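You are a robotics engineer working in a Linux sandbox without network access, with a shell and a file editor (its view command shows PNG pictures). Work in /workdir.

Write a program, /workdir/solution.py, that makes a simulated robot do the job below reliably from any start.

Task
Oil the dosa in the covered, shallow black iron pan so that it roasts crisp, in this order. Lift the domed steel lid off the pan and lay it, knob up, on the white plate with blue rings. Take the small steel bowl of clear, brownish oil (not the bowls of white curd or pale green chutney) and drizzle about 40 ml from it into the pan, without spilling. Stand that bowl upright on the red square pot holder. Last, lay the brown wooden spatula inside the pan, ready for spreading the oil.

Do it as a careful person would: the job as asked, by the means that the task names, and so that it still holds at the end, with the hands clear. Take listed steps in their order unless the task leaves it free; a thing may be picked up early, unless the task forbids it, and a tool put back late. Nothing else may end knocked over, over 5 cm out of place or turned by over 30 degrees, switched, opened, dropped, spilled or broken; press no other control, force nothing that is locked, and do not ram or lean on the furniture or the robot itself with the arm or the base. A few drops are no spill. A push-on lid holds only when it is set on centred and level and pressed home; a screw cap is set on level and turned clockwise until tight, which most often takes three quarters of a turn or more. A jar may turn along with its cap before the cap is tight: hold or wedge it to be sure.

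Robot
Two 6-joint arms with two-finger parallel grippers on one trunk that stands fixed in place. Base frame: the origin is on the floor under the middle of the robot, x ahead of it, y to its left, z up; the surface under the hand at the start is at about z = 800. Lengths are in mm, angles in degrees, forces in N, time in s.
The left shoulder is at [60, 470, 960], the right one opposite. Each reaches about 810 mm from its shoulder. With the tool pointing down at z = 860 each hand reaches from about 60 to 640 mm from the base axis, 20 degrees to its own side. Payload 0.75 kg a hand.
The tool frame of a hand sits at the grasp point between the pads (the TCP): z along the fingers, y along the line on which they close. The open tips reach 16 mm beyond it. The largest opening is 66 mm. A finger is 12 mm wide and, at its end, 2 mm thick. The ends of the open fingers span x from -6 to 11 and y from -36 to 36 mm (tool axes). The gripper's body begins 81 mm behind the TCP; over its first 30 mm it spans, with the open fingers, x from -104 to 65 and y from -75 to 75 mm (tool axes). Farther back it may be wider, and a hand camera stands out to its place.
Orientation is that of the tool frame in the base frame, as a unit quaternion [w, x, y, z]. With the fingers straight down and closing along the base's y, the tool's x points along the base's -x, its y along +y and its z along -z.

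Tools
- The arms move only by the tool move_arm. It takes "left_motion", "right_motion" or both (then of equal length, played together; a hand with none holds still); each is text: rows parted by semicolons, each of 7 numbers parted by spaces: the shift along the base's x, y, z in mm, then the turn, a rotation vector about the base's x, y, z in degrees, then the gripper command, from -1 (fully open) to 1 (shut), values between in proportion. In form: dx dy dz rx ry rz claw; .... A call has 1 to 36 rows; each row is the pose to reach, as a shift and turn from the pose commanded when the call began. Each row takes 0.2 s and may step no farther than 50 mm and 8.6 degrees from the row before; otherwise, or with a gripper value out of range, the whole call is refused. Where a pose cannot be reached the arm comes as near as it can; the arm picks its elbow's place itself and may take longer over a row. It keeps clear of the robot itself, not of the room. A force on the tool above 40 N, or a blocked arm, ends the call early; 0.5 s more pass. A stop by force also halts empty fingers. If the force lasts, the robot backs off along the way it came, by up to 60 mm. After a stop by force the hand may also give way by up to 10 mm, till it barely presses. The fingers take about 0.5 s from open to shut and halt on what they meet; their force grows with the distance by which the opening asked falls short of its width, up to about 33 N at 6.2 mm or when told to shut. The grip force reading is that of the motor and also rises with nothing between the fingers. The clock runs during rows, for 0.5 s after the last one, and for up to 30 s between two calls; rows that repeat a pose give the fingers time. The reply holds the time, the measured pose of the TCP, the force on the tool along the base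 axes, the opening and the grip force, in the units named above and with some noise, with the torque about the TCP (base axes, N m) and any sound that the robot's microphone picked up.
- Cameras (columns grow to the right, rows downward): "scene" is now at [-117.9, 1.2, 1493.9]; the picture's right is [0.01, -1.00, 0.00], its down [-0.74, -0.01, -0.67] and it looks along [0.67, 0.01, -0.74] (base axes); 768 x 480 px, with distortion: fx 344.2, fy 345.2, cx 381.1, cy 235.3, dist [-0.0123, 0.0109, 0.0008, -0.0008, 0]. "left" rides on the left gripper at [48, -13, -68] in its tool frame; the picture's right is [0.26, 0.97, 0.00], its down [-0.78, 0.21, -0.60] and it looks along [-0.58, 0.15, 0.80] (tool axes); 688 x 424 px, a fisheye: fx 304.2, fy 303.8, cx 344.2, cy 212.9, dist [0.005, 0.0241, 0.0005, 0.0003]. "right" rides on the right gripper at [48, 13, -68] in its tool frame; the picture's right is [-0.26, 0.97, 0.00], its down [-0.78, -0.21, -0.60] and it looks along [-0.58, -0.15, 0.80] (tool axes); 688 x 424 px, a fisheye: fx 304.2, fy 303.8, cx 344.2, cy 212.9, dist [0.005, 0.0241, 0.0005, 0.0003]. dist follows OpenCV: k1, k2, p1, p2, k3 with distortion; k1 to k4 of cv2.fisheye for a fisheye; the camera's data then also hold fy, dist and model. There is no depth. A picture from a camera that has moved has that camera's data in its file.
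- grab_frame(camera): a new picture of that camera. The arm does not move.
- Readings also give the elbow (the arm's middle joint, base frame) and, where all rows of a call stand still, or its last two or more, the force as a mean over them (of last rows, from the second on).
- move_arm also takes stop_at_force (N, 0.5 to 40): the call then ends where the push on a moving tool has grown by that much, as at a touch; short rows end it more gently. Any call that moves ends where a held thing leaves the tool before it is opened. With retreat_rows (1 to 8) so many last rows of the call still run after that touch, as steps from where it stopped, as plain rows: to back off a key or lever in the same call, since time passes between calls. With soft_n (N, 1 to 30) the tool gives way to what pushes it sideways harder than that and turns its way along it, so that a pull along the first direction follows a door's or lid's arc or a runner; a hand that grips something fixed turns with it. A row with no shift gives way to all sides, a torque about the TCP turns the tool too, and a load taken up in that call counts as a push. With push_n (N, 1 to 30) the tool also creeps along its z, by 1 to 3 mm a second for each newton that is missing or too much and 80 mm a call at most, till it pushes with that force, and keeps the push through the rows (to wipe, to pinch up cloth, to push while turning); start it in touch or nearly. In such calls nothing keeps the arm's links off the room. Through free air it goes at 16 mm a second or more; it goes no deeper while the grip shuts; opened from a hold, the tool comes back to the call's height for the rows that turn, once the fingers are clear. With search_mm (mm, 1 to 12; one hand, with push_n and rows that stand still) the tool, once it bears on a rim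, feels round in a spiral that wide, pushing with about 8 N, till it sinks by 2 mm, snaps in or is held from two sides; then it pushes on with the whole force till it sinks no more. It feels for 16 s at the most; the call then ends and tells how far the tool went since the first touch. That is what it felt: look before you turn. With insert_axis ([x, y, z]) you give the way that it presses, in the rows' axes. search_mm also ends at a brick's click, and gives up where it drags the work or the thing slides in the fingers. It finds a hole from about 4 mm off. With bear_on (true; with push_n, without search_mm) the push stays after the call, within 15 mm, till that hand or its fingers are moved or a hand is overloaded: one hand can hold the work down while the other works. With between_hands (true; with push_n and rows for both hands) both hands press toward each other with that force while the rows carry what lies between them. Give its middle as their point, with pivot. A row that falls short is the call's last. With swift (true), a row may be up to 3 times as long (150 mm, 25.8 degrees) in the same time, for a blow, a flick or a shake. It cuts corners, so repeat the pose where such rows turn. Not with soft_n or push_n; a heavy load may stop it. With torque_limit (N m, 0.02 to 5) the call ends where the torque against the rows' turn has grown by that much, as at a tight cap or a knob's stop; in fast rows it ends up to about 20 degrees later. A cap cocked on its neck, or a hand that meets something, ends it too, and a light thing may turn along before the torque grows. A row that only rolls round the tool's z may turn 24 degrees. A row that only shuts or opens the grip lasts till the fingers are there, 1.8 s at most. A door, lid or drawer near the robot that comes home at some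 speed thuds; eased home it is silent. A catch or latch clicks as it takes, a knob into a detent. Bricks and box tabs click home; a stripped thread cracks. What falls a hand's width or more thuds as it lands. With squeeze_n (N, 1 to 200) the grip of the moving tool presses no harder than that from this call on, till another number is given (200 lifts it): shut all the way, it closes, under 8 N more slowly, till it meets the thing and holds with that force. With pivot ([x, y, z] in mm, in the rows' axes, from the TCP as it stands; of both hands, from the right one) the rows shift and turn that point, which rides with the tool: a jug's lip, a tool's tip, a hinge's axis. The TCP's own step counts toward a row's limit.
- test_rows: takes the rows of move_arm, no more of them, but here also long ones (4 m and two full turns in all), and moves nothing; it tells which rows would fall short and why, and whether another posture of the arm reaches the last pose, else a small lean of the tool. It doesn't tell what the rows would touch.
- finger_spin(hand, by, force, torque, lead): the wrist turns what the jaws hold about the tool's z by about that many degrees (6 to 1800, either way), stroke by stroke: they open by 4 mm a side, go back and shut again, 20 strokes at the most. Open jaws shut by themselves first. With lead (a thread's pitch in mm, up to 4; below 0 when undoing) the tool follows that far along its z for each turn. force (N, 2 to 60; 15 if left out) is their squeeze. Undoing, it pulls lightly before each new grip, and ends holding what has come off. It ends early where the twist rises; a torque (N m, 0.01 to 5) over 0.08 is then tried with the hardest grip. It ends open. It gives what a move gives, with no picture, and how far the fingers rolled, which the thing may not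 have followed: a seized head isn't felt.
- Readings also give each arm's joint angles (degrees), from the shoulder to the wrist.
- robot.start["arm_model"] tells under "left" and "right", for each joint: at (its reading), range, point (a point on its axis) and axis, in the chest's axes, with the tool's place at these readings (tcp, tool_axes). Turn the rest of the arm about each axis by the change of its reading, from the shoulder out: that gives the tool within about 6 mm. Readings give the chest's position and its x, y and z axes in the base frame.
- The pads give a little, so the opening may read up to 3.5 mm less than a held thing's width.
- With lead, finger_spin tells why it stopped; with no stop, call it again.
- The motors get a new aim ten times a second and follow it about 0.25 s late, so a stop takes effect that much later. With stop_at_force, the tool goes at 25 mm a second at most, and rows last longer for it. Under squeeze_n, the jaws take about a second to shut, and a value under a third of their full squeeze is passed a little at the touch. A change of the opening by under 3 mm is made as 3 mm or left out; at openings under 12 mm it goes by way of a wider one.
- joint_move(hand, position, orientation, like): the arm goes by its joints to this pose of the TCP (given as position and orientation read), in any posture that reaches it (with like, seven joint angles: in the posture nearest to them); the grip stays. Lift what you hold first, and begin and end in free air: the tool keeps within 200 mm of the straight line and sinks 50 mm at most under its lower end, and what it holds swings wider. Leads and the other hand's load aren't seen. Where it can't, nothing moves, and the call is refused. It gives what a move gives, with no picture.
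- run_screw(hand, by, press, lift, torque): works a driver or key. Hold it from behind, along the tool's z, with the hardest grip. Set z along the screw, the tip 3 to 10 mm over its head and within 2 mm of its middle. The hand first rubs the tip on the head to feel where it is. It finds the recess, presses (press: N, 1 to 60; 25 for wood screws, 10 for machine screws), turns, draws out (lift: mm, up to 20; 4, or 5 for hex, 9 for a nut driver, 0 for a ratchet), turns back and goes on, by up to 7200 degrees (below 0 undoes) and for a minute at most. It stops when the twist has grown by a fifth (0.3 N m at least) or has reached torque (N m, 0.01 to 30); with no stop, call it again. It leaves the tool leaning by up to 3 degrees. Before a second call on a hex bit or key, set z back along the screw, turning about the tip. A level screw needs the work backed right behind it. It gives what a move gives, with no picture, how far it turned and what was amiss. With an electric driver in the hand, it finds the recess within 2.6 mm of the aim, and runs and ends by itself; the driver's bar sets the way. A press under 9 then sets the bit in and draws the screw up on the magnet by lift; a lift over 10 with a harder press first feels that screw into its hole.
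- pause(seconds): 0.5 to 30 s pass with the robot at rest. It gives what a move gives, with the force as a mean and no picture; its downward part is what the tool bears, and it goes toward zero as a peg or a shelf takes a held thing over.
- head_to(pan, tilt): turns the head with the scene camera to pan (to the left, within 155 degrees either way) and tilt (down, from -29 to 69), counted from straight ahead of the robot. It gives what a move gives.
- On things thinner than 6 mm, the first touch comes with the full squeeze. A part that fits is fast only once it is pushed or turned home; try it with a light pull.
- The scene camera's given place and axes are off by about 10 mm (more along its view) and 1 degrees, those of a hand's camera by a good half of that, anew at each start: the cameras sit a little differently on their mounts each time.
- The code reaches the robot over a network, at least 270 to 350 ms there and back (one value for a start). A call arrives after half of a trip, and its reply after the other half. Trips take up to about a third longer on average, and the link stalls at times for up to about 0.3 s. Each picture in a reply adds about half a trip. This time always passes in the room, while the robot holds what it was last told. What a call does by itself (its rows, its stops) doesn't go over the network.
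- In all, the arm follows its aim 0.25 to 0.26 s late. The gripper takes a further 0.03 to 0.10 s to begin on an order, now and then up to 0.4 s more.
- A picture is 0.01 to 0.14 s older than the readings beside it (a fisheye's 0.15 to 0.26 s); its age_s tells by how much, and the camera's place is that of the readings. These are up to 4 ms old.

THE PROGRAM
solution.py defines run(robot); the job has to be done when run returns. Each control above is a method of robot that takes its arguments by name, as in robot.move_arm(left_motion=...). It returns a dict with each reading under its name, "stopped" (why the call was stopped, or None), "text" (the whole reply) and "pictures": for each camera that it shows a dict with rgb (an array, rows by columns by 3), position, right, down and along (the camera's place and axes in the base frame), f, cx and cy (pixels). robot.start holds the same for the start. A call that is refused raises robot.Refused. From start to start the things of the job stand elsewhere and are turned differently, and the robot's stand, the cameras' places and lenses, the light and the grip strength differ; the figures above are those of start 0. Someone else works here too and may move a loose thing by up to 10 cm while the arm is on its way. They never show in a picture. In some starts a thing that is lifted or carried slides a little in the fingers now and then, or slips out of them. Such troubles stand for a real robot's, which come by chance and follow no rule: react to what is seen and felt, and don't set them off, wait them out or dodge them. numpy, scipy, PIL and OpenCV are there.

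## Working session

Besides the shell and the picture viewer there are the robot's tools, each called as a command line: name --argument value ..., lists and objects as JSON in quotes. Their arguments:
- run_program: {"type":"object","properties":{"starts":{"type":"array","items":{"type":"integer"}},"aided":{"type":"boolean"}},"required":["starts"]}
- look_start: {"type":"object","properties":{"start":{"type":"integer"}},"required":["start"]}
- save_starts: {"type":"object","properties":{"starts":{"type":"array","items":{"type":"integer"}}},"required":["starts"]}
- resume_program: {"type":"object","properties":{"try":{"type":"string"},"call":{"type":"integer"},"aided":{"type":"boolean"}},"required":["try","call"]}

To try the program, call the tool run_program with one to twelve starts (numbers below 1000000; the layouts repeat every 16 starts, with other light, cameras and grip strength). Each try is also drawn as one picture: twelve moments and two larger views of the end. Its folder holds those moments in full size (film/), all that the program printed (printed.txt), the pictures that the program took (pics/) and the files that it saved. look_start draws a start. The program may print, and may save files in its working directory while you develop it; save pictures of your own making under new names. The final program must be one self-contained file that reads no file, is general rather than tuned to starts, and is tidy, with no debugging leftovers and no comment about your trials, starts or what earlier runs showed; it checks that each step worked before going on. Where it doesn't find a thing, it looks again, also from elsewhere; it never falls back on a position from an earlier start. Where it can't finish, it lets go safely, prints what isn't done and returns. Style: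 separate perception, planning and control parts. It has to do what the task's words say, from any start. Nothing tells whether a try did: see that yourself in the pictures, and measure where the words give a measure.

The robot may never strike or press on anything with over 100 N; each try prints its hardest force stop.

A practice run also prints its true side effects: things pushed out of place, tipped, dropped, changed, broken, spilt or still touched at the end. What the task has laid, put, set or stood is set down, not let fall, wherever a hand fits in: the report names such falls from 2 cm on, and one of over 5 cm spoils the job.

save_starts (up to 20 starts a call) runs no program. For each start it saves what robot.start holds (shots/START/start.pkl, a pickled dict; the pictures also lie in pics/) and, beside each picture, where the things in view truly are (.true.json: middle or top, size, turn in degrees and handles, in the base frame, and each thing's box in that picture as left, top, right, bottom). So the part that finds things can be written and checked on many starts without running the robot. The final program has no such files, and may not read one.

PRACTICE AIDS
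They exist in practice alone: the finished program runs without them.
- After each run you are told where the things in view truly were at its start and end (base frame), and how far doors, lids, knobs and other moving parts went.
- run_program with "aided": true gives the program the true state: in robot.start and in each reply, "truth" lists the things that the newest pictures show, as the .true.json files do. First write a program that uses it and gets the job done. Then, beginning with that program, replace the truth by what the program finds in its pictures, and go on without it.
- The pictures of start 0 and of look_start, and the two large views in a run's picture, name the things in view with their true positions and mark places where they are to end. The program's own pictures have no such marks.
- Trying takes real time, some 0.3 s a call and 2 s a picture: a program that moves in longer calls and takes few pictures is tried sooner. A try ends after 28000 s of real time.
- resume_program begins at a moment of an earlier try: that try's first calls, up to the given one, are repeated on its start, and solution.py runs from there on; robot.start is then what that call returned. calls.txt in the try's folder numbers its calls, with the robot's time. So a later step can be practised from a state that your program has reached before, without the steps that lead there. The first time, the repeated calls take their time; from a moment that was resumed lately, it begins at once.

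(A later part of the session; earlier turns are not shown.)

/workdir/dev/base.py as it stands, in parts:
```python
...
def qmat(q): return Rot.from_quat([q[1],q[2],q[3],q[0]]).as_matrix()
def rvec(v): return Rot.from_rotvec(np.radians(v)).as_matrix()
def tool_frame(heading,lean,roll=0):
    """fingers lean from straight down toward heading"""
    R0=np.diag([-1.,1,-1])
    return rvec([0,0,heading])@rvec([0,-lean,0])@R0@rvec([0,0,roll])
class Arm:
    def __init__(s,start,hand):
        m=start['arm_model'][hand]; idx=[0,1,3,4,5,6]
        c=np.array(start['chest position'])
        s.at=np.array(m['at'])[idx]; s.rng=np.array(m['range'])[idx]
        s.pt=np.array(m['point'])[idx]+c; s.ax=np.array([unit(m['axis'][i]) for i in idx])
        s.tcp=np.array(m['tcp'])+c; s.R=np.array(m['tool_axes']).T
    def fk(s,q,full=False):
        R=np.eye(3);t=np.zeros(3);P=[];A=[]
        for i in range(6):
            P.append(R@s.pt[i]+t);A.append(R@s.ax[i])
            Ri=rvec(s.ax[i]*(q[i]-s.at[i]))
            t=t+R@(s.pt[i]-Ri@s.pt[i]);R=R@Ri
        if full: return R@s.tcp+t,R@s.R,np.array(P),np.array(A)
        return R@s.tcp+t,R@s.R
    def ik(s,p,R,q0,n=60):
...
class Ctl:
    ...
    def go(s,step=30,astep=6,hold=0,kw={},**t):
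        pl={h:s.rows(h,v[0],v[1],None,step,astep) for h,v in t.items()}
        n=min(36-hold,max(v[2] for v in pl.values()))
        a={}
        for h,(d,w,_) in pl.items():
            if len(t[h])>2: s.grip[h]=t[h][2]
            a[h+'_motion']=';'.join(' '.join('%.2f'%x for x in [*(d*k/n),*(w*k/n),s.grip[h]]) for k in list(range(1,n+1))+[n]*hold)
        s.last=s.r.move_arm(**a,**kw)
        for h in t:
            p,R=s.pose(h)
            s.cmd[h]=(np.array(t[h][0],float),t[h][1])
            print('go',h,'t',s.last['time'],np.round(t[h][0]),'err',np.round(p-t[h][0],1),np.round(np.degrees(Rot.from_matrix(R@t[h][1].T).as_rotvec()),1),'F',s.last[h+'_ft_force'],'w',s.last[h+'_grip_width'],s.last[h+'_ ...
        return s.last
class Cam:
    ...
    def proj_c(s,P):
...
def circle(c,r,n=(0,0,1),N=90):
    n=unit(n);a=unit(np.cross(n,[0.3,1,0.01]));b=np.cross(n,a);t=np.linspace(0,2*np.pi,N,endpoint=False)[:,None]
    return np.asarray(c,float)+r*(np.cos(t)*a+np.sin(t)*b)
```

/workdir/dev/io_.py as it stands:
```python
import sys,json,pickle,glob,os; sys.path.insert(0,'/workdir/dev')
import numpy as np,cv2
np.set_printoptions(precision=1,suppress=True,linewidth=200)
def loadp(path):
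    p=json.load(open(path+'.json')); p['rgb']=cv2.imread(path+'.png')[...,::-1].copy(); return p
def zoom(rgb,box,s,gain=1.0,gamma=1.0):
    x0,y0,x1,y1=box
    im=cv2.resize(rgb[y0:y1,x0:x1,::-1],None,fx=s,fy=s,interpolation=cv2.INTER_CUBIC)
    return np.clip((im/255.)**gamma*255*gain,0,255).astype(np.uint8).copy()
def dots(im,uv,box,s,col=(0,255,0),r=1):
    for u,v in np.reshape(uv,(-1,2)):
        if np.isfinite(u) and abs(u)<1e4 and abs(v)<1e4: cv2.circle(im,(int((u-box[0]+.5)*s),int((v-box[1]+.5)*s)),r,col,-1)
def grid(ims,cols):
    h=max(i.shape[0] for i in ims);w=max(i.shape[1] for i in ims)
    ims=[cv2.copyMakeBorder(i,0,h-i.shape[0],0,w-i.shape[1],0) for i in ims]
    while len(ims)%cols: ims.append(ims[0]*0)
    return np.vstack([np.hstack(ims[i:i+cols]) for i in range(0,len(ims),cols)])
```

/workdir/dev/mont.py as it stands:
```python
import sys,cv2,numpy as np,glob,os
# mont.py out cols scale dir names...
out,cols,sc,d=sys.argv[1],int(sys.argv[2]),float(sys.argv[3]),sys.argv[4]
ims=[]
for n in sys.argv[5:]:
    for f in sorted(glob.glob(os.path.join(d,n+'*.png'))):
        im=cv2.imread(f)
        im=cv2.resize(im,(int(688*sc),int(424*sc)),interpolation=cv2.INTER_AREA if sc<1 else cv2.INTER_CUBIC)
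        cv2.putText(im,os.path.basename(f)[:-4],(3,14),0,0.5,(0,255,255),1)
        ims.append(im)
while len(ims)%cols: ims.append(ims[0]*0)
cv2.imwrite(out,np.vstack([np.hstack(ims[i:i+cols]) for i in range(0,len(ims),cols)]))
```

run_program --starts '[3,0]' --aided true

```text
start 3: the program ran to its end; ended at 19 s after 15 calls; force stops 0; side effects: none; picture: runs/004_start3/film.png
truly, at the start (base frame, mm): steel pan lid middle [400.0, 0.0, 852.0], turned -90.0 degrees; dinner plate middle [380.0, 320.0, 812.0], turned -90.0 degrees; steel oil bowl middle [688.0, -166.0, 831.0], turned -90.0 degrees; iron dosa pan middle [400.0, 0.0, 813.0], turned -90.0 degrees; pot holder middle [429.0, -301.0, 806.0], turned -88.0 degrees; wooden spatula middle [266.0, -354.0, 807.0], turned -74.0 degrees; oil spoon middle [565.0, -200.0, 807.0], turned 82.0 degrees; right burner knob middle [588.0, 26.0, 881.0], turned to 0.0 degrees (shut 0.0, open 170.0); middle burner knob middle [588.0, 257.0, 881.0], turned to 0.0 degrees (shut 0.0, open 170.0); lid middle [722.0, -263.0, 940.0], turned -72.0 degrees; lid middle [685.0, -395.0, 957.0], turned 180.0 degrees
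truly, at the end (base frame, mm): steel pan lid middle [400.0, 0.0, 852.0], turned -90.0 degrees; dinner plate middle [380.0, 320.0, 812.0], turned -90.0 degrees; steel oil bowl middle [688.0, -166.0, 831.0], turned -90.0 degrees; iron dosa pan middle [400.0, 0.0, 813.0], turned -90.0 degrees; pot holder middle [429.0, -301.0, 806.0], turned -88.0 degrees; wooden spatula middle [266.0, -354.0, 807.0], turned -74.0 degrees; lid middle [690.0, -395.0, 1079.0], turned 180.0 degrees; paprika jar middle [690.0, -395.0, 1045.0], turned 180.0 degrees; middle burner knob middle [588.0, 257.0, 881.0], turned to 0.0 degrees (shut 0.0, open 170.0); lid middle [722.0, -263.0, 940.0], turned -72.0 degrees; lid middle [685.0, -395.0, 957.0], turned 180.0 degrees; lid middle [780.0, -395.0, 1079.0], turned -180.0 degrees; left burner knob middle [588.0, 483.0, 881.0], turned to 0.0 degrees (shut 0.0, open 170.0); black pepper jar middle [780.0, -395.0, 1045.0], turned 180.0 degrees; cinnamon jar middle [685.0, -395.0, 923.0], turned 180.0 degrees; oil spoon middle [565.0, -200.0, 807.0], turned 82.0 degrees
truly, parts that move: right burner knob turns from 0 (shut) to 170 (open) degrees: 0 at the start, 0 to 0 on the way, 0 at the end; middle burner knob turns from 0 (shut) to 170 (open) degrees: 0 at the start, 0 to 0 on the way, 0 at the end; left burner knob turns from 0 (shut) to 170 (open) degrees: 0 at the start, 0 to 0 on the way, 0 at the end
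go left t 1.9 [ 300  250 1100] err [ 3.7 -4.2 -2.5] [0.5 1.3 0.3] F [10.3, -8.7, 5.2] w 65.9 0.1 q [42.3, -4.2, 0.0, 87.8, 0.5, 97.7, 12.7] None
go right t 1.9 [ 300 -250 1100] err [ 3.1  3.5 -2.2] [-0.6  1.  -0.3] F [7.3, 9.0, 2.7] w 65.9 0.1 q [42.5, -4.4, 0.0, 87.9, 0.3, 97.7, 12.8] None
go left t 5.2 [ 480  280 1180] err [-0.6 -1.9  4.4] [ 0.2  0.7 -0.5] F [0.6, -1.2, 6.3] w 65.9 0.0 q [33.2, -13.1, 0.0, 102.1, -37.7, 34.6, 42.6] None
go right t 5.2 [ 480 -200 1180] err [-0.3 -0.2  4.5] [0.2 0.2 0.4] F [1.3, 1.4, 7.9] w 65.9 0.0 q [36.8, -7.4, 0.0, 96.7, -22.3, 28.1, 25.0] None
go left t 7.0 [ 480  280 1180] err [-0.5 -1.8  4.1] [ 0.2  0.7 -0.7] F [0.0, -0.9, 5.0] w 65.9 0.0 q [33.2, -13.1, 0.0, 102.2, -37.8, 34.5, 42.7] None
go right t 7.0 [ 480 -200 1180] err [-0.2 -0.4  3.8] [0.1 0.  0.3] F [1.3, 0.0, 6.6] w 65.9 0.1 q [36.8, -7.4, 0.0, 96.8, -22.7, 27.9, 25.3] None
go left t 10.0 [ 480  280 1180] err [ 0.2 -1.4  3.1] [ 0.3  0.4 -0.6] F [2.7, -3.0, 5.8] w 46.0 0.0 q [33.1, -13.1, 0.0, 102.5, -38.2, 34.0, 43.0] None
go right t 10.0 [ 480 -200 1180] err [ 0.3 -0.8  2.8] [-0.  -0.1  0.2] F [-4.1, -2.2, -0.4] w 46.0 0.2 q [36.8, -7.3, 0.0, 96.9, -23.0, 27.9, 25.4] None
go left t 13.0 [ 480  280 1180] err [-0.2 -1.6  1.9] [ 0.1  0.7 -0.7] F [0.1, -0.3, 0.6] w 23.0 0.1 q [33.1, -13.1, 0.0, 102.6, -37.9, 34.0, 43.0] None
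go right t 13.0 [ 480 -200 1180] err [ 0.5 -0.7  2.1] [-0.   0.   0.2] F [-1.6, 0.3, 3.7] w 23.0 0.1 q [36.8, -7.3, 0.0, 97.0, -23.0, 27.9, 25.5] None
go left t 16.0 [ 480  280 1180] err [ 0.2 -1.3  2. ] [ 0.1  0.5 -0.7] F [1.1, -1.6, 4.3] w 0.0 25.6 q [33.0, -13.1, 0.0, 102.6, -38.0, 33.8, 43.0] None
go right t 16.0 [ 480 -200 1180] err [ 0.5 -0.6  1.9] [-0.1  0.2  0.3] F [-3.4, -1.8, 0.4] w 0.0 26.1 q [36.8, -7.3, 0.0, 97.0, -22.9, 27.9, 25.4] None
go left t 19.2 [ 480  280 1180] err [ 0.3 -0.7  1. ] [ 0.4  0.7 -0.5] F [-1.7, 1.0, -0.9] w 65.9 0.2 q [33.0, -13.1, 0.0, 102.7, -38.0, 34.0, 42.7] None
go right t 19.2 [ 480 -200 1180] err [ 0.6 -0.4  1.4] [0.  0.2 0.2] F [-3.7, -1.4, 0.2] w 65.9 0.0 q [36.8, -7.2, 0.0, 97.0, -22.8, 27.9, 25.5] None

start 0: the program ran to its end; ended at 19 s after 15 calls; force stops 0; side effects: none; picture: runs/004_start0/film.png
truly, at the start (base frame, mm): steel pan lid middle [450.0, 50.0, 852.0], turned -90.0 degrees; dinner plate middle [430.0, 370.0, 812.0], turned -90.0 degrees; steel oil bowl middle [738.0, -116.0, 831.0], turned -90.0 degrees; iron dosa pan middle [450.0, 50.0, 813.0], turned -90.0 degrees; pot holder middle [478.0, -285.0, 806.0], turned 89.0 degrees; wooden spatula middle [303.0, -297.0, 807.0], turned -121.0 degrees; oil spoon middle [615.0, -150.0, 807.0], turned 82.0 degrees; right burner knob middle [638.0, 76.0, 881.0], turned to 0.0 degrees (shut 0.0, open 170.0)
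truly, at the end (base frame, mm): steel pan lid middle [450.0, 50.0, 852.0], turned -90.0 degrees; dinner plate middle [430.0, 370.0, 812.0], turned -90.0 degrees; steel oil bowl middle [738.0, -116.0, 831.0], turned -90.0 degrees; iron dosa pan middle [450.0, 50.0, 813.0], turned -90.0 degrees; pot holder middle [478.0, -285.0, 806.0], turned 89.0 degrees; wooden spatula middle [303.0, -297.0, 807.0], turned -121.0 degrees; lid middle [740.0, -345.0, 1079.0], turned 180.0 degrees; paprika jar middle [740.0, -345.0, 1045.0], turned 180.0 degrees; middle burner knob middle [638.0, 307.0, 881.0], turned to 0.0 degrees (shut 0.0, open 170.0); lid middle [735.0, -345.0, 957.0], turned 180.0 degrees; lid middle [772.0, -213.0, 940.0], turned -72.0 degrees; lid middle [830.0, -345.0, 1079.0], turned -180.0 degrees; cinnamon jar middle [735.0, -345.0, 923.0], turned 180.0 degrees; right burner knob middle [638.0, 76.0, 881.0], turned to 0.0 degrees (shut 0.0, open 170.0); black pepper jar middle [830.0, -345.0, 1045.0], turned 180.0 degrees; oil spoon middle [615.0, -150.0, 807.0], turned 82.0 degrees
truly, parts that move: right burner knob turns from 0 (shut) to 170 (open) degrees: 0 at the start, 0 to 0 on the way, 0 at the end; middle burner knob turns from 0 (shut) to 170 (open) degrees: 0 at the start, 0 to 0 on the way, 0 at the end; left burner knob turns from 0 (shut) to 170 (open) degrees: 0 at the start, 0 to 0 on the way, 0 at the end
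go left t 1.9 [ 300  250 1100] err [ 1.  -4.5 -0.7] [ 0.6  0.9 -0. ] F [9.3, -10.0, 5.3] w 66.0 0.0 q [42.8, -4.6, 0.0, 87.9, 0.3, 97.9, 12.8] None
go right t 1.9 [ 300 -250 1100] err [3.9 6.7 0.9] [-0.4  1.   0.1] F [11.3, 11.4, 6.4] w 66.0 0.0 q [42.7, -3.9, 0.0, 86.8, 0.4, 98.2, 12.7] None
go left t 5.1 [ 480  280 1180] err [-0.4 -0.8  3.1] [ 0.1  0.9 -0.2] F [2.4, -3.3, 7.3] w 66.0 0.1 q [33.1, -13.1, 0.0, 102.2, -37.7, 34.7, 42.9] None
go right t 5.1 [ 480 -200 1180] err [-0.8  1.1  6.9] [0.  0.3 0.4] F [0.3, 0.9, 7.3] w 66.0 0.0 q [37.0, -7.3, 0.0, 95.9, -21.8, 28.9, 24.4] None
go left t 7.0 [ 480  280 1180] err [ 0.8 -0.5  3.3] [ 0.2  0.5 -0.5] F [1.0, -1.9, 6.4] w 66.0 0.1 q [33.0, -13.1, 0.0, 102.3, -38.1, 34.2, 42.9] None
go right t 7.0 [ 480 -200 1180] err [0.  1.  6.3] [0.  0.2 0.5] F [1.1, 0.7, 6.4] w 66.0 0.0 q [37.0, -7.2, 0.0, 96.0, -22.2, 28.6, 24.7] None
go left t 10.0 [ 480  280 1180] err [ 0.9 -0.2  1.8] [ 0.2  0.4 -0.3] F [3.5, -2.9, 6.7] w 46.0 0.1 q [33.0, -13.1, 0.0, 102.7, -38.7, 33.8, 43.6] None
go right t 10.0 [ 480 -200 1180] err [0.1 1.1 4.9] [0.  0.3 0.4] F [1.4, 0.6, 7.0] w 46.0 0.1 q [37.0, -7.2, 0.0, 96.2, -22.3, 28.5, 25.0] None
go left t 12.9 [ 480  280 1180] err [ 0.5 -0.6  0.8] [ 0.1  0.7 -0.5] F [-2.7, 0.8, -3.6] w 22.9 0.1 q [33.0, -13.0, 0.0, 102.7, -38.2, 33.9, 43.3] None
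go right t 12.9 [ 480 -200 1180] err [0.2 0.9 4.3] [-0.2  0.2  0.4] F [-2.5, -2.9, 0.5] w 22.9 0.0 q [37.0, -7.1, 0.0, 96.3, -22.6, 28.5, 24.9] None
go left t 16.0 [ 480  280 1180] err [1.1 0.2 1.4] [ 0.5  0.4 -0.3] F [1.8, 1.8, 1.5] w 0.0 25.8 q [33.0, -13.0, 0.0, 102.7, -38.7, 33.9, 43.4] None
go right t 16.0 [ 480 -200 1180] err [0.3 0.9 3.8] [-0.3  0.2  0.3] F [-2.3, -0.2, 2.2] w 0.0 26.1 q [37.0, -7.1, 0.0, 96.3, -22.6, 28.5, 25.0] None
go left t 19.2 [ 480  280 1180] err [1.1 0.6 1. ] [ 0.3  0.4 -0. ] F [0.4, -0.1, 3.0] w 66.0 0.0 q [33.0, -13.0, 0.0, 102.8, -39.0, 34.1, 43.9] None
go right t 19.2 [ 480 -200 1180] err [0.4 0.8 3.4] [-0.3  0.2  0.3] F [-2.8, -2.4, 1.6] w 66.0 0.1 q [37.0, -7.1, 0.0, 96.3, -22.6, 28.5, 25.0] None
```

```bash
cd /workdir; ls runs/004_start0/pics/*.png | xargs -n1 basename | tr '\n' ' '; python3 dev/mont.py dev/a.png 2 1 runs/004_start0/pics 004 005 010 011 013 014
```

```text
000_left.png 000_right.png 000_scene.png 005_left.png 006_right.png 008_left.png 010_right.png 012_left.png 013_right.png 016_left.png 017_right.png 
```

View /workdir/dev/a.png

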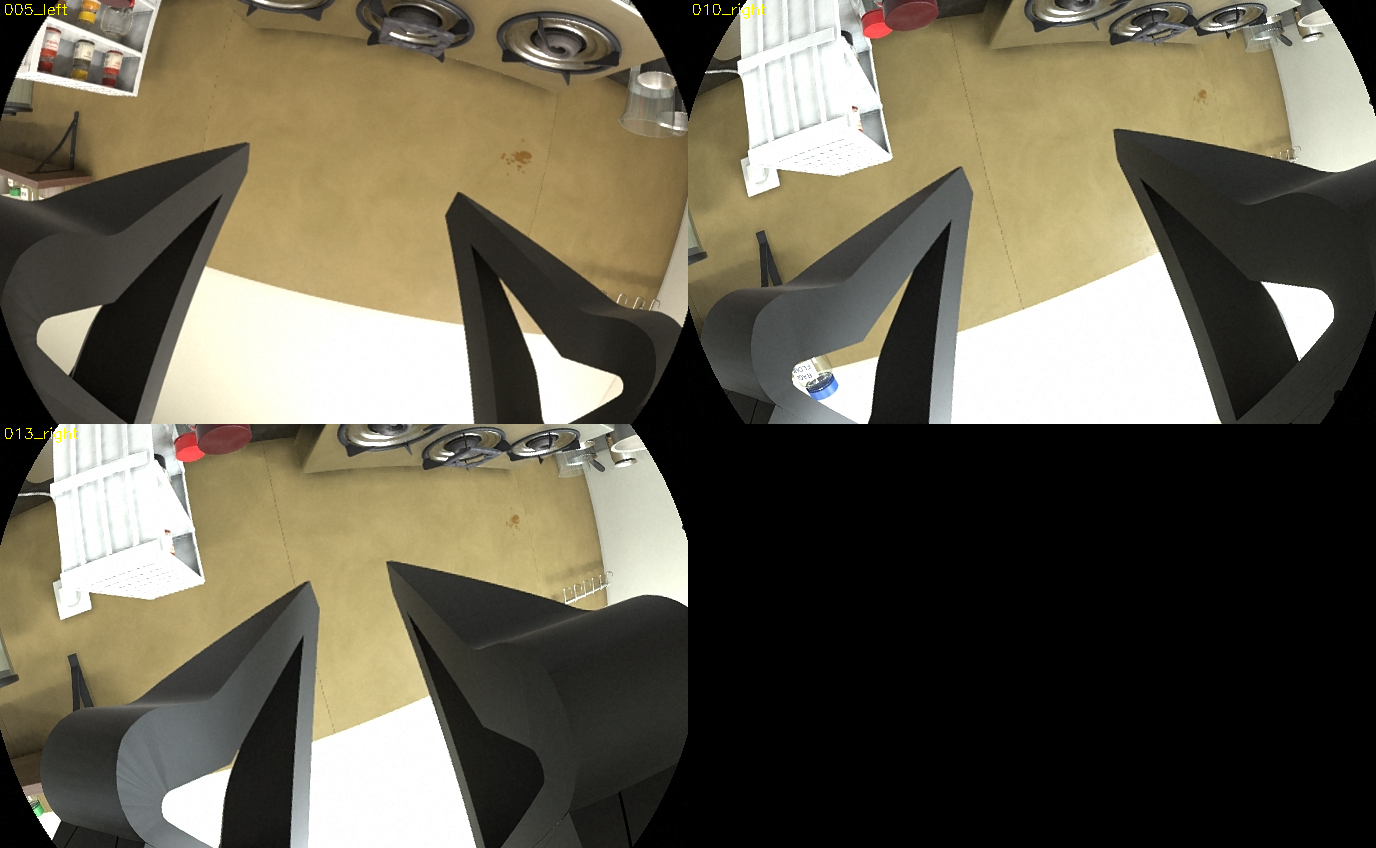

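```bash
cd /workdir; cat > dev/t3.py <<'EOF'
from io_ import *
from base import *
from scipy.optimize import least_squares
from scipy.ndimage import map_coordinates,uniform_filter1d
# nominal mount
M={}
for h in ['left','right']:
    ts=[];Rs=[]
    for s in range(16):
        d=pickle.load(open(f'shots/{s}/start.pkl','rb'))
        c=Cam(d['pictures'][h]); p=np.array(d[h+'_position']);R=qmat(d[h+'_orientation'])
        ts.append(R.T@(c.pos-p));Rs.append(R.T@c.R)
    M[h]=(np.mean(ts,0),Rot.from_matrix(Rs).mean().as_matrix())
    print(h,M[h][0].round(2).tolist(),M[h][1].T.round(4).tolist())
pickle.dump(M,open('dev/mount.pkl','wb'))
ims=[]
for n in ['006','010','013','017']:
    c=Cam(loadp(f'runs/004_start0/pics/{n}_right'))
    ims.append(zoom(c.rgb,(200,100,520,300),2.2,gamma=0.7))
cv2.imwrite('dev/a.png',grid(ims,2))
EOF
python3 dev/t3.py
```

```text
left [47.78, -12.67, -67.87] [[0.2563, 0.9666, -0.0008], [-0.7757, 0.2052, -0.5969], [-0.5768, 0.1536, 0.8023]]
right [47.42, 12.59, -68.04] [[-0.2562, 0.9666, 0.0001], [-0.7756, -0.2055, -0.5969], [-0.5769, -0.153, 0.8023]]
```

View /workdir/dev/a.png

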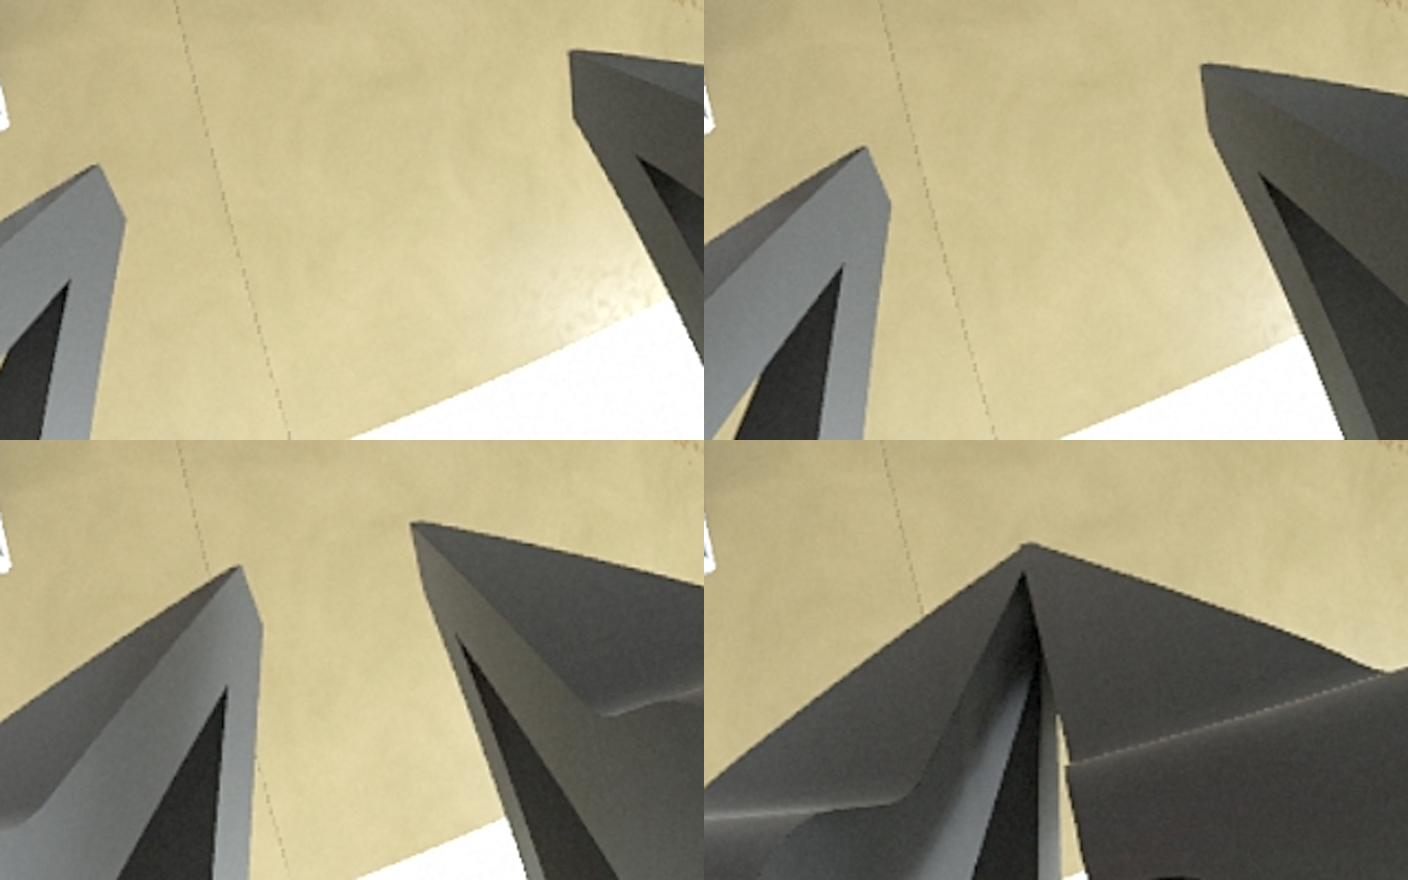

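```bash
cd /workdir; cat > dev/t4.py <<'EOF'
from io_ import *
from base import *
from scipy.optimize import least_squares
from scipy.ndimage import map_coordinates,uniform_filter1d
M=pickle.load(open('dev/mount.pkl','rb'))
def segs(sh,w):
    xa,ya,xb,x1,y1,x2,y2=sh
    out=[]
    for s in (1,-1):
        f=lambda x,y,z:np.array([x,s*(w/2+y),z])
        inside=f(0,4,-10)
        out+= [(f(xa,0,16),f(xb,0,16),6,inside),(f(xb,0,16),f(x1,y1,-45),20,inside),(f(xa,ya,16),f(x2,y2,-12),14,inside)]
    return out
def pts(sh,w):
    P=[];Q=[];I=[]
    for a,b,n,i in segs(sh,w):
        t=np.linspace(0.12,0.9,n)[:,None]; P.append(a+t*(b-a));Q.append(a+(t+0.01)*(b-a));I.append(np.tile(i,(n,1)))
    return np.vstack(P),np.vstack(Q),np.vstack(I)
def proj(c,h,m,P):
    t=M[h][0]+m[:3];R=M[h][1]@rvec(m[3:])
    return c.proj_c((P-t)@R)
obs=[]
for k,(st,h) in enumerate([(0,'left'),(0,'right'),(3,'left'),(3,'right')]):
    for f,w in list(zip(sorted(glob.glob(f'runs/004_start{st}/pics/*_{h}.png'))[1:],[66,46,23]))[:3]:
        c=Cam(loadp(f[:-4])); g=cv2.GaussianBlur(c.rgb.astype(np.float32).mean(2),(0,0),0.8)
        obs.append((k,h,w,c,g))
x=np.r_[[5.5,1.5,-5.5,-20,2,14,12],np.zeros(24)]
for reach in [35,25,15,8,4,3,3]:
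    T=[]
    for k,h,w,c,g in obs:
        P,Q,I=pts(x[:7],w);m=x[7+6*k:13+6*k]
        uv=proj(c,h,m,P);t=proj(c,h,m,Q)-uv;n=np.c_[-t[:,1],t[:,0]];n/=np.linalg.norm(n,axis=1)[:,None]
        n*=-np.sign(((proj(c,h,m,I)-uv)*n).sum(1))[:,None]
        s=np.arange(-reach,reach+.1,.25);S=uv[:,None]+n[:,None]*s[None,:,None]
        pr=map_coordinates(g,[S[...,1],S[...,0]],order=3 if reach<5 else 1,mode='nearest');d=np.gradient(pr,axis=1)
        j=d.argmax(1);T.append((uv+n*s[j][:,None],n,(d.max(1)>2)&(uv[:,1]<415)))
    def res(x):
        r=[]
        for (k,h,w,c,g),(e,n,ok) in zip(obs,T):
            uv=proj(c,h,x[7+6*k:13+6*k],pts(x[:7],w)[0]);r.append(((uv-e)*n).sum(1)*ok)
        return np.r_[np.concatenate(r),(x[7:].reshape(4,6)/[3,3,3,.4,.4,.4]).ravel()*0.3,(x[0]+x[2])*3]
    o=least_squares(res,x,loss='cauchy',f_scale=max(0.5,reach/6));x=o.x
    print(reach,np.median(np.abs(o.fun)).round(2),x[:7].round(2).tolist())
print(x[7:].reshape(4,6))
ims=[]
for k,h,w,c,g in obs[::3]:
    im=zoom(c.rgb,(0,0,688,424),1);dots(im,proj(c,h,x[7+6*k:13+6*k],pts(x[:7],w)[0]),(0,0),1);ims.append(im)
cv2.imwrite('dev/a.png',grid(ims,2))
EOF
python3 dev/t4.py
```

```text
35 1.47 [3.42, 3.57, -3.4, -31.4, 6.81, 6.81, 17.76]
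25 0.82 [5.15, -0.87, -5.14, -29.39, 6.79, 6.46, 19.55]
15 0.31 [4.99, 1.44, -4.99, -26.03, 6.41, 10.67, 15.03]
8 0.16 [4.94, 2.02, -4.94, -26.82, 6.15, 10.61, 14.12]
4 0.1 [4.96, 1.91, -4.96, -26.76, 6.12, 10.6, 14.13]
3 0.03 [4.97, 1.89, -4.97, -26.8, 6.12, 10.58, 14.16]
3 0.02 [4.97, 1.92, -4.96, -26.78, 6.12, 10.6, 14.15]
[[-3.  -2.5  4.5 -0.1 -0.1  0.3]
 [-7.5 -3.8  3.2  0.2 -0.2  0.1]
 [-2.8  3.1  0.9 -0.2  0.1 -0.3]
 [ 4.5 -2.7 -5.5  0.2  0.5 -0.1]]
```

View /workdir/dev/a.png

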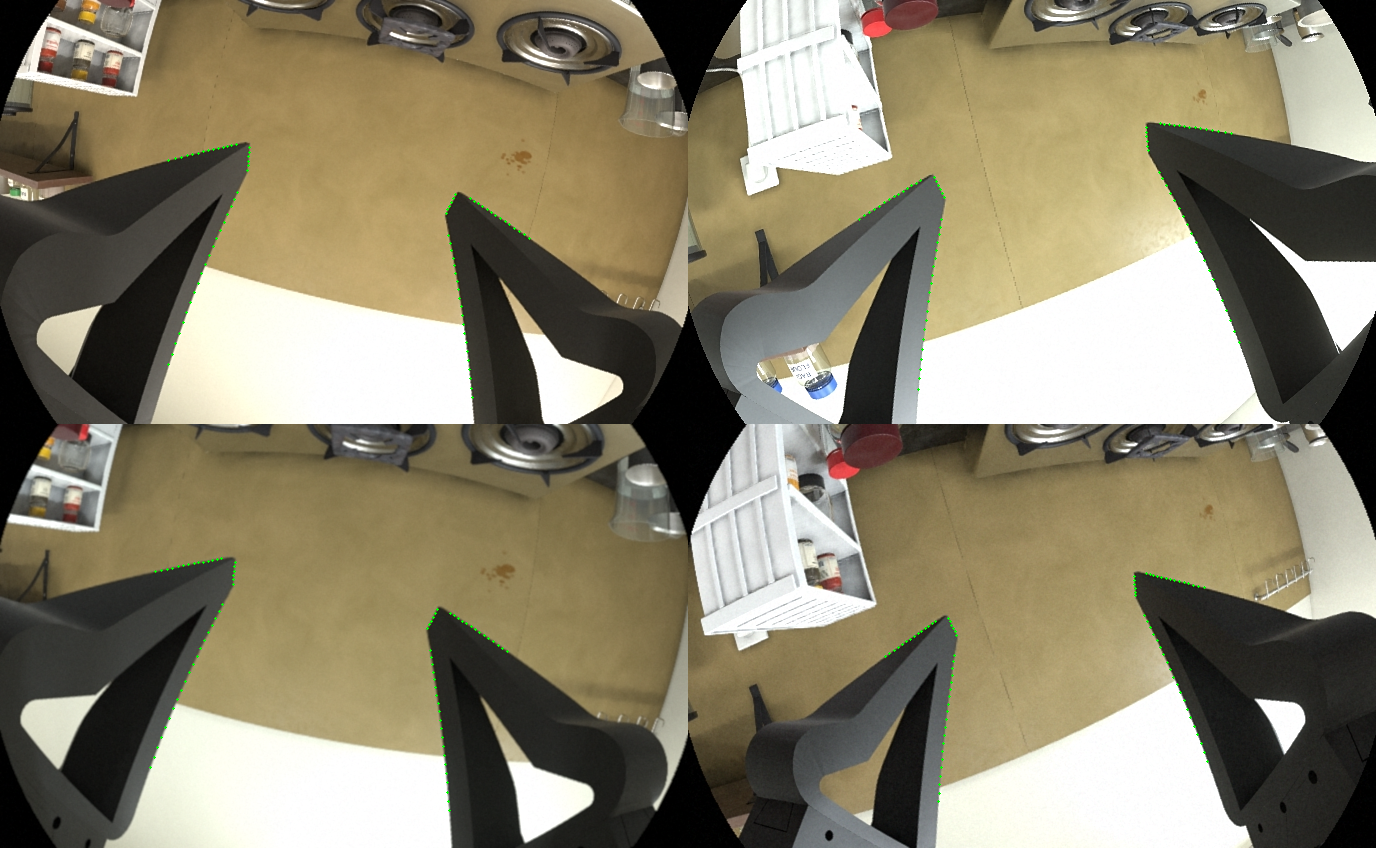

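```bash
cd /workdir; cat > dev/e3.py <<'EOF'
import pickle,io,contextlib
def run(robot):
    c=Ctl(robot); log=[]
    for h in c.cmd: c.cmd[h]=(np.array(c.cmd[h][0]),tool_frame(0,0))
    A={h:Arm(robot.start,h) for h in c.cmd}
    rng=np.random.default_rng(1)
    def go(**k):
        with contextlib.redirect_stdout(io.StringIO()): r=c.go(**k)
        log.append(({h:c.cmd[h] for h in c.cmd},{k:v for k,v in r.items() if k not in('pictures','truth')}))
    for L,R in [(([300,250,1000],-40,0),([280,-330,950],40,0)),(([400,130,960],-50,20),([420,-200,960],45,30)),(([400,200,1020],-30,30),([600,-170,1000],45,50))]:
        go(left=(L[0],tool_frame(*L[1:])),right=(R[0],tool_frame(*R[1:])))
        for i in range(24):
            s=rng.choice([0.3,1])
            t={}
            for h,X in (('left',L),('right',R)):
                t[h]=(np.array(X[0])+s*rng.uniform(-25,25,3),rvec(s*rng.uniform(-6,6,3))@tool_frame(*X[1:]))
            go(step=rng.choice([5,20]),astep=4,hold=int(rng.choice([0,2])),**t)
    pickle.dump((robot.start['arm_model'],log),open('log.pkl','wb'))
EOF
cat dev/base.py dev/e3.py > solution.py
```

```text
(no output)
```

run_program --starts '[3,8]'

```text
start 3: the program ran to its end; ended at 149 s after 75 calls; force stops 0; side effects: none; picture: runs/005_start3/film.png
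truly, at the start (base frame, mm): steel pan lid middle [400.0, 0.0, 852.0], turned -90.0 degrees; dinner plate middle [380.0, 320.0, 812.0], turned -90.0 degrees; steel oil bowl middle [688.0, -166.0, 831.0], turned -90.0 degrees; iron dosa pan middle [400.0, 0.0, 813.0], turned -90.0 degrees; pot holder middle [429.0, -301.0, 806.0], turned -88.0 degrees; wooden spatula middle [266.0, -354.0, 807.0], turned -74.0 degrees; oil spoon middle [565.0, -200.0, 807.0], turned 82.0 degrees; right burner knob middle [588.0, 26.0, 881.0], turned to 0.0 degrees (shut 0.0, open 170.0); middle burner knob middle [588.0, 257.0, 881.0], turned to 0.0 degrees (shut 0.0, open 170.0); lid middle [722.0, -263.0, 940.0], turned -72.0 degrees; lid middle [685.0, -395.0, 957.0], turned 180.0 degrees
truly, at the end (base frame, mm): steel pan lid middle [400.0, 0.0, 852.0], turned -90.0 degrees; dinner plate middle [380.0, 320.0, 812.0], turned -90.0 degrees; steel oil bowl middle [688.0, -166.0, 831.0], turned -90.0 degrees; iron dosa pan middle [400.0, 0.0, 813.0], turned -90.0 degrees; pot holder middle [429.0, -301.0, 806.0], turned -88.0 degrees; wooden spatula middle [266.0, -354.0, 807.0], turned -74.0 degrees; lid middle [722.0, -263.0, 940.0], turned -72.0 degrees; oil spoon middle [565.0, -200.0, 807.0], turned 82.0 degrees; oil jar middle [722.0, -263.0, 874.0], turned -72.0 degrees; right burner knob middle [588.0, 26.0, 881.0], turned to 0.0 degrees (shut 0.0, open 170.0); middle burner knob middle [588.0, 257.0, 881.0], turned to 0.0 degrees (shut 0.0, open 170.0); lid middle [685.0, -395.0, 957.0], turned 180.0 degrees; lid middle [786.0, -312.0, 913.0], turned -90.0 degrees; cinnamon jar middle [685.0, -395.0, 923.0], turned 180.0 degrees; salt jar middle [786.0, -312.0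, 860.0], turned -90.0 degrees; lid middle [765.0, -395.0, 957.0], turned 180.0 degrees
truly, parts that move: right burner knob turns from 0 (shut) to 170 (open) degrees: 0 at the start, 0 to 0 on the way, 0 at the end; middle burner knob turns from 0 (shut) to 170 (open) degrees: 0 at the start, 0 to 0 on the way, 0 at the end; left burner knob turns from 0 (shut) to 170 (open) degrees: 0 at the start, 0 to 0 on the way, 0 at the end; top right drawers drawer slides from 0 (shut) to 475 (open) mm: 0 at the start, 0 to 0 on the way, 0 at the end

start 8: the program ran to its end; ended at 148 s after 75 calls; force stops 0; side effects: none; picture: runs/005_start8/film.png
truly, at the start (base frame, mm): steel pan lid middle [400.0, 0.0, 852.0], turned -90.0 degrees; dinner plate middle [380.0, 320.0, 812.0], turned -90.0 degrees; steel oil bowl middle [688.0, -166.0, 831.0], turned -90.0 degrees; iron dosa pan middle [400.0, 0.0, 813.0], turned -90.0 degrees; pot holder middle [444.0, -374.0, 806.0], turned 85.0 degrees; wooden spatula middle [272.0, -348.0, 807.0], turned 64.0 degrees; right burner knob middle [588.0, 25.0, 881.0], turned to 0.0 degrees (shut 0.0, open 170.0); middle burner knob middle [588.0, 257.0, 881.0], turned to 0.0 degrees (shut 0.0, open 170.0); oil spoon middle [565.0, -200.0, 807.0], turned 82.0 degrees; low pan support middle [778.0, 26.0, 925.0], turned -45.0 degrees; lid middle [721.0, -263.0, 940.0], turned -72.0 degrees; burner head middle [778.0, 26.0, 913.0], turned -90.0 degrees; drip tray middle [778.0, 26.0, 905.0], turned -70.0 degrees
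truly, at the end (base frame, mm): steel pan lid middle [400.0, 0.0, 852.0], turned -90.0 degrees; dinner plate middle [380.0, 320.0, 812.0], turned -90.0 degrees; steel oil bowl middle [688.0, -166.0, 831.0], turned -90.0 degrees; iron dosa pan middle [400.0, 0.0, 813.0], turned -90.0 degrees; pot holder middle [444.0, -374.0, 806.0], turned 85.0 degrees; wooden spatula middle [272.0, -348.0, 807.0], turned 64.0 degrees; lid middle [721.0, -263.0, 940.0], turned -72.0 degrees; oil spoon middle [565.0, -200.0, 807.0], turned 82.0 degrees; oil jar middle [721.0, -263.0, 874.0], turned -72.0 degrees; right burner knob middle [588.0, 25.0, 881.0], turned to 0.0 degrees (shut 0.0, open 170.0); middle burner knob middle [588.0, 257.0, 881.0], turned to 0.0 degrees (shut 0.0, open 170.0); lid middle [786.0, -313.0, 913.0], turned -90.0 degrees; salt jar middle [786.0, -313.0, 860.0], turned -90.0 degrees; low pan support middle [778.0, 26.0, 925.0], turned -45.0 degrees; burner head middle [778.0, 26.0, 913.0], turned -90.0 degrees; drip tray middle [778.0, 26.0, 905.0], turned -70.0 degrees
truly, parts that move: right burner knob turns from 0 (shut) to 170 (open) degrees: 0 at the start, 0 to 0 on the way, 0 at the end; middle burner knob turns from 0 (shut) to 170 (open) degrees: 0 at the start, 0 to 0 on the way, 0 at the end; left burner knob turns from 0 (shut) to 170 (open) degrees: 0 at the start, 0 to 0 on the way, 0 at the end
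```

```bash
cd /workdir; cat > dev/t5.py <<'EOF'
from io_ import *
from base import *
def plot(panels,path,W=230,H=200):
    ims=[]
    for title,x,y,col in panels:
        im=np.full((H,W,3),255,np.uint8);mx=np.abs(x).max()*1.05;my=max(np.abs(y).max()*1.05,1e-6)
        cv2.line(im,(0,H//2),(W,H//2),(200,200,200));cv2.line(im,(W//2,0),(W//2,H),(200,200,200));cv2.rectangle(im,(0,0),(W-1,H-1),(0,0,0))
        for a,b,c in zip(x,y,col): cv2.circle(im,(int(W/2*(1+a/mx)),int(H/2*(1-b/my))),2,[(255,0,0),(0,150,0),(0,0,255)][c],-1)
        cv2.putText(im,'%s x%.1f y%.1f'%(title,mx,my),(2,12),0,.4,(0,0,0));ims.append(im)
    cv2.imwrite(path,grid(ims,6))
if __name__=='__main__':
  P=[]
  for st,h in [(3,'right'),(8,'right'),(8,'left')]:
    am,log=pickle.load(open(f'runs/005_start{st}/log.pkl','rb'))
    a=Arm({'arm_model':am,'chest position':[0,0,960]},h)
    E=[];D=[];T=[];prev=a.at
    for cmd,r in log:
        q=np.array(r[h+'_joint angles'])[[0,1,3,4,5,6]]
        qc,e=a.ik(*cmd[h],q,200)
        p,R,Pt,Ax=a.fk(q,True);J=np.vstack([np.cross(Ax,p-Pt).T/1000,Ax.T])
        T.append(J.T@np.r_[r[h+'_ft_force'],r[h+'_ft_torque']]);E.append(q-qc);D.append(q-prev);prev=q
    E,D,T=map(np.array,(E,D,T));col=np.arange(75)//25
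    for j in range(6):P.append((f'{st}{h[0]} j{j} dq/err',np.clip(D[:,j],-5,5),np.clip(E[:,j],-3,3),col))
    for j in range(6):P.append((f'tau/err',T[:,j],np.clip(E[:,j],-3,3),col))
  plot(P,'dev/a.png')
EOF
python3 dev/t5.py
```

```text
(no output)
```

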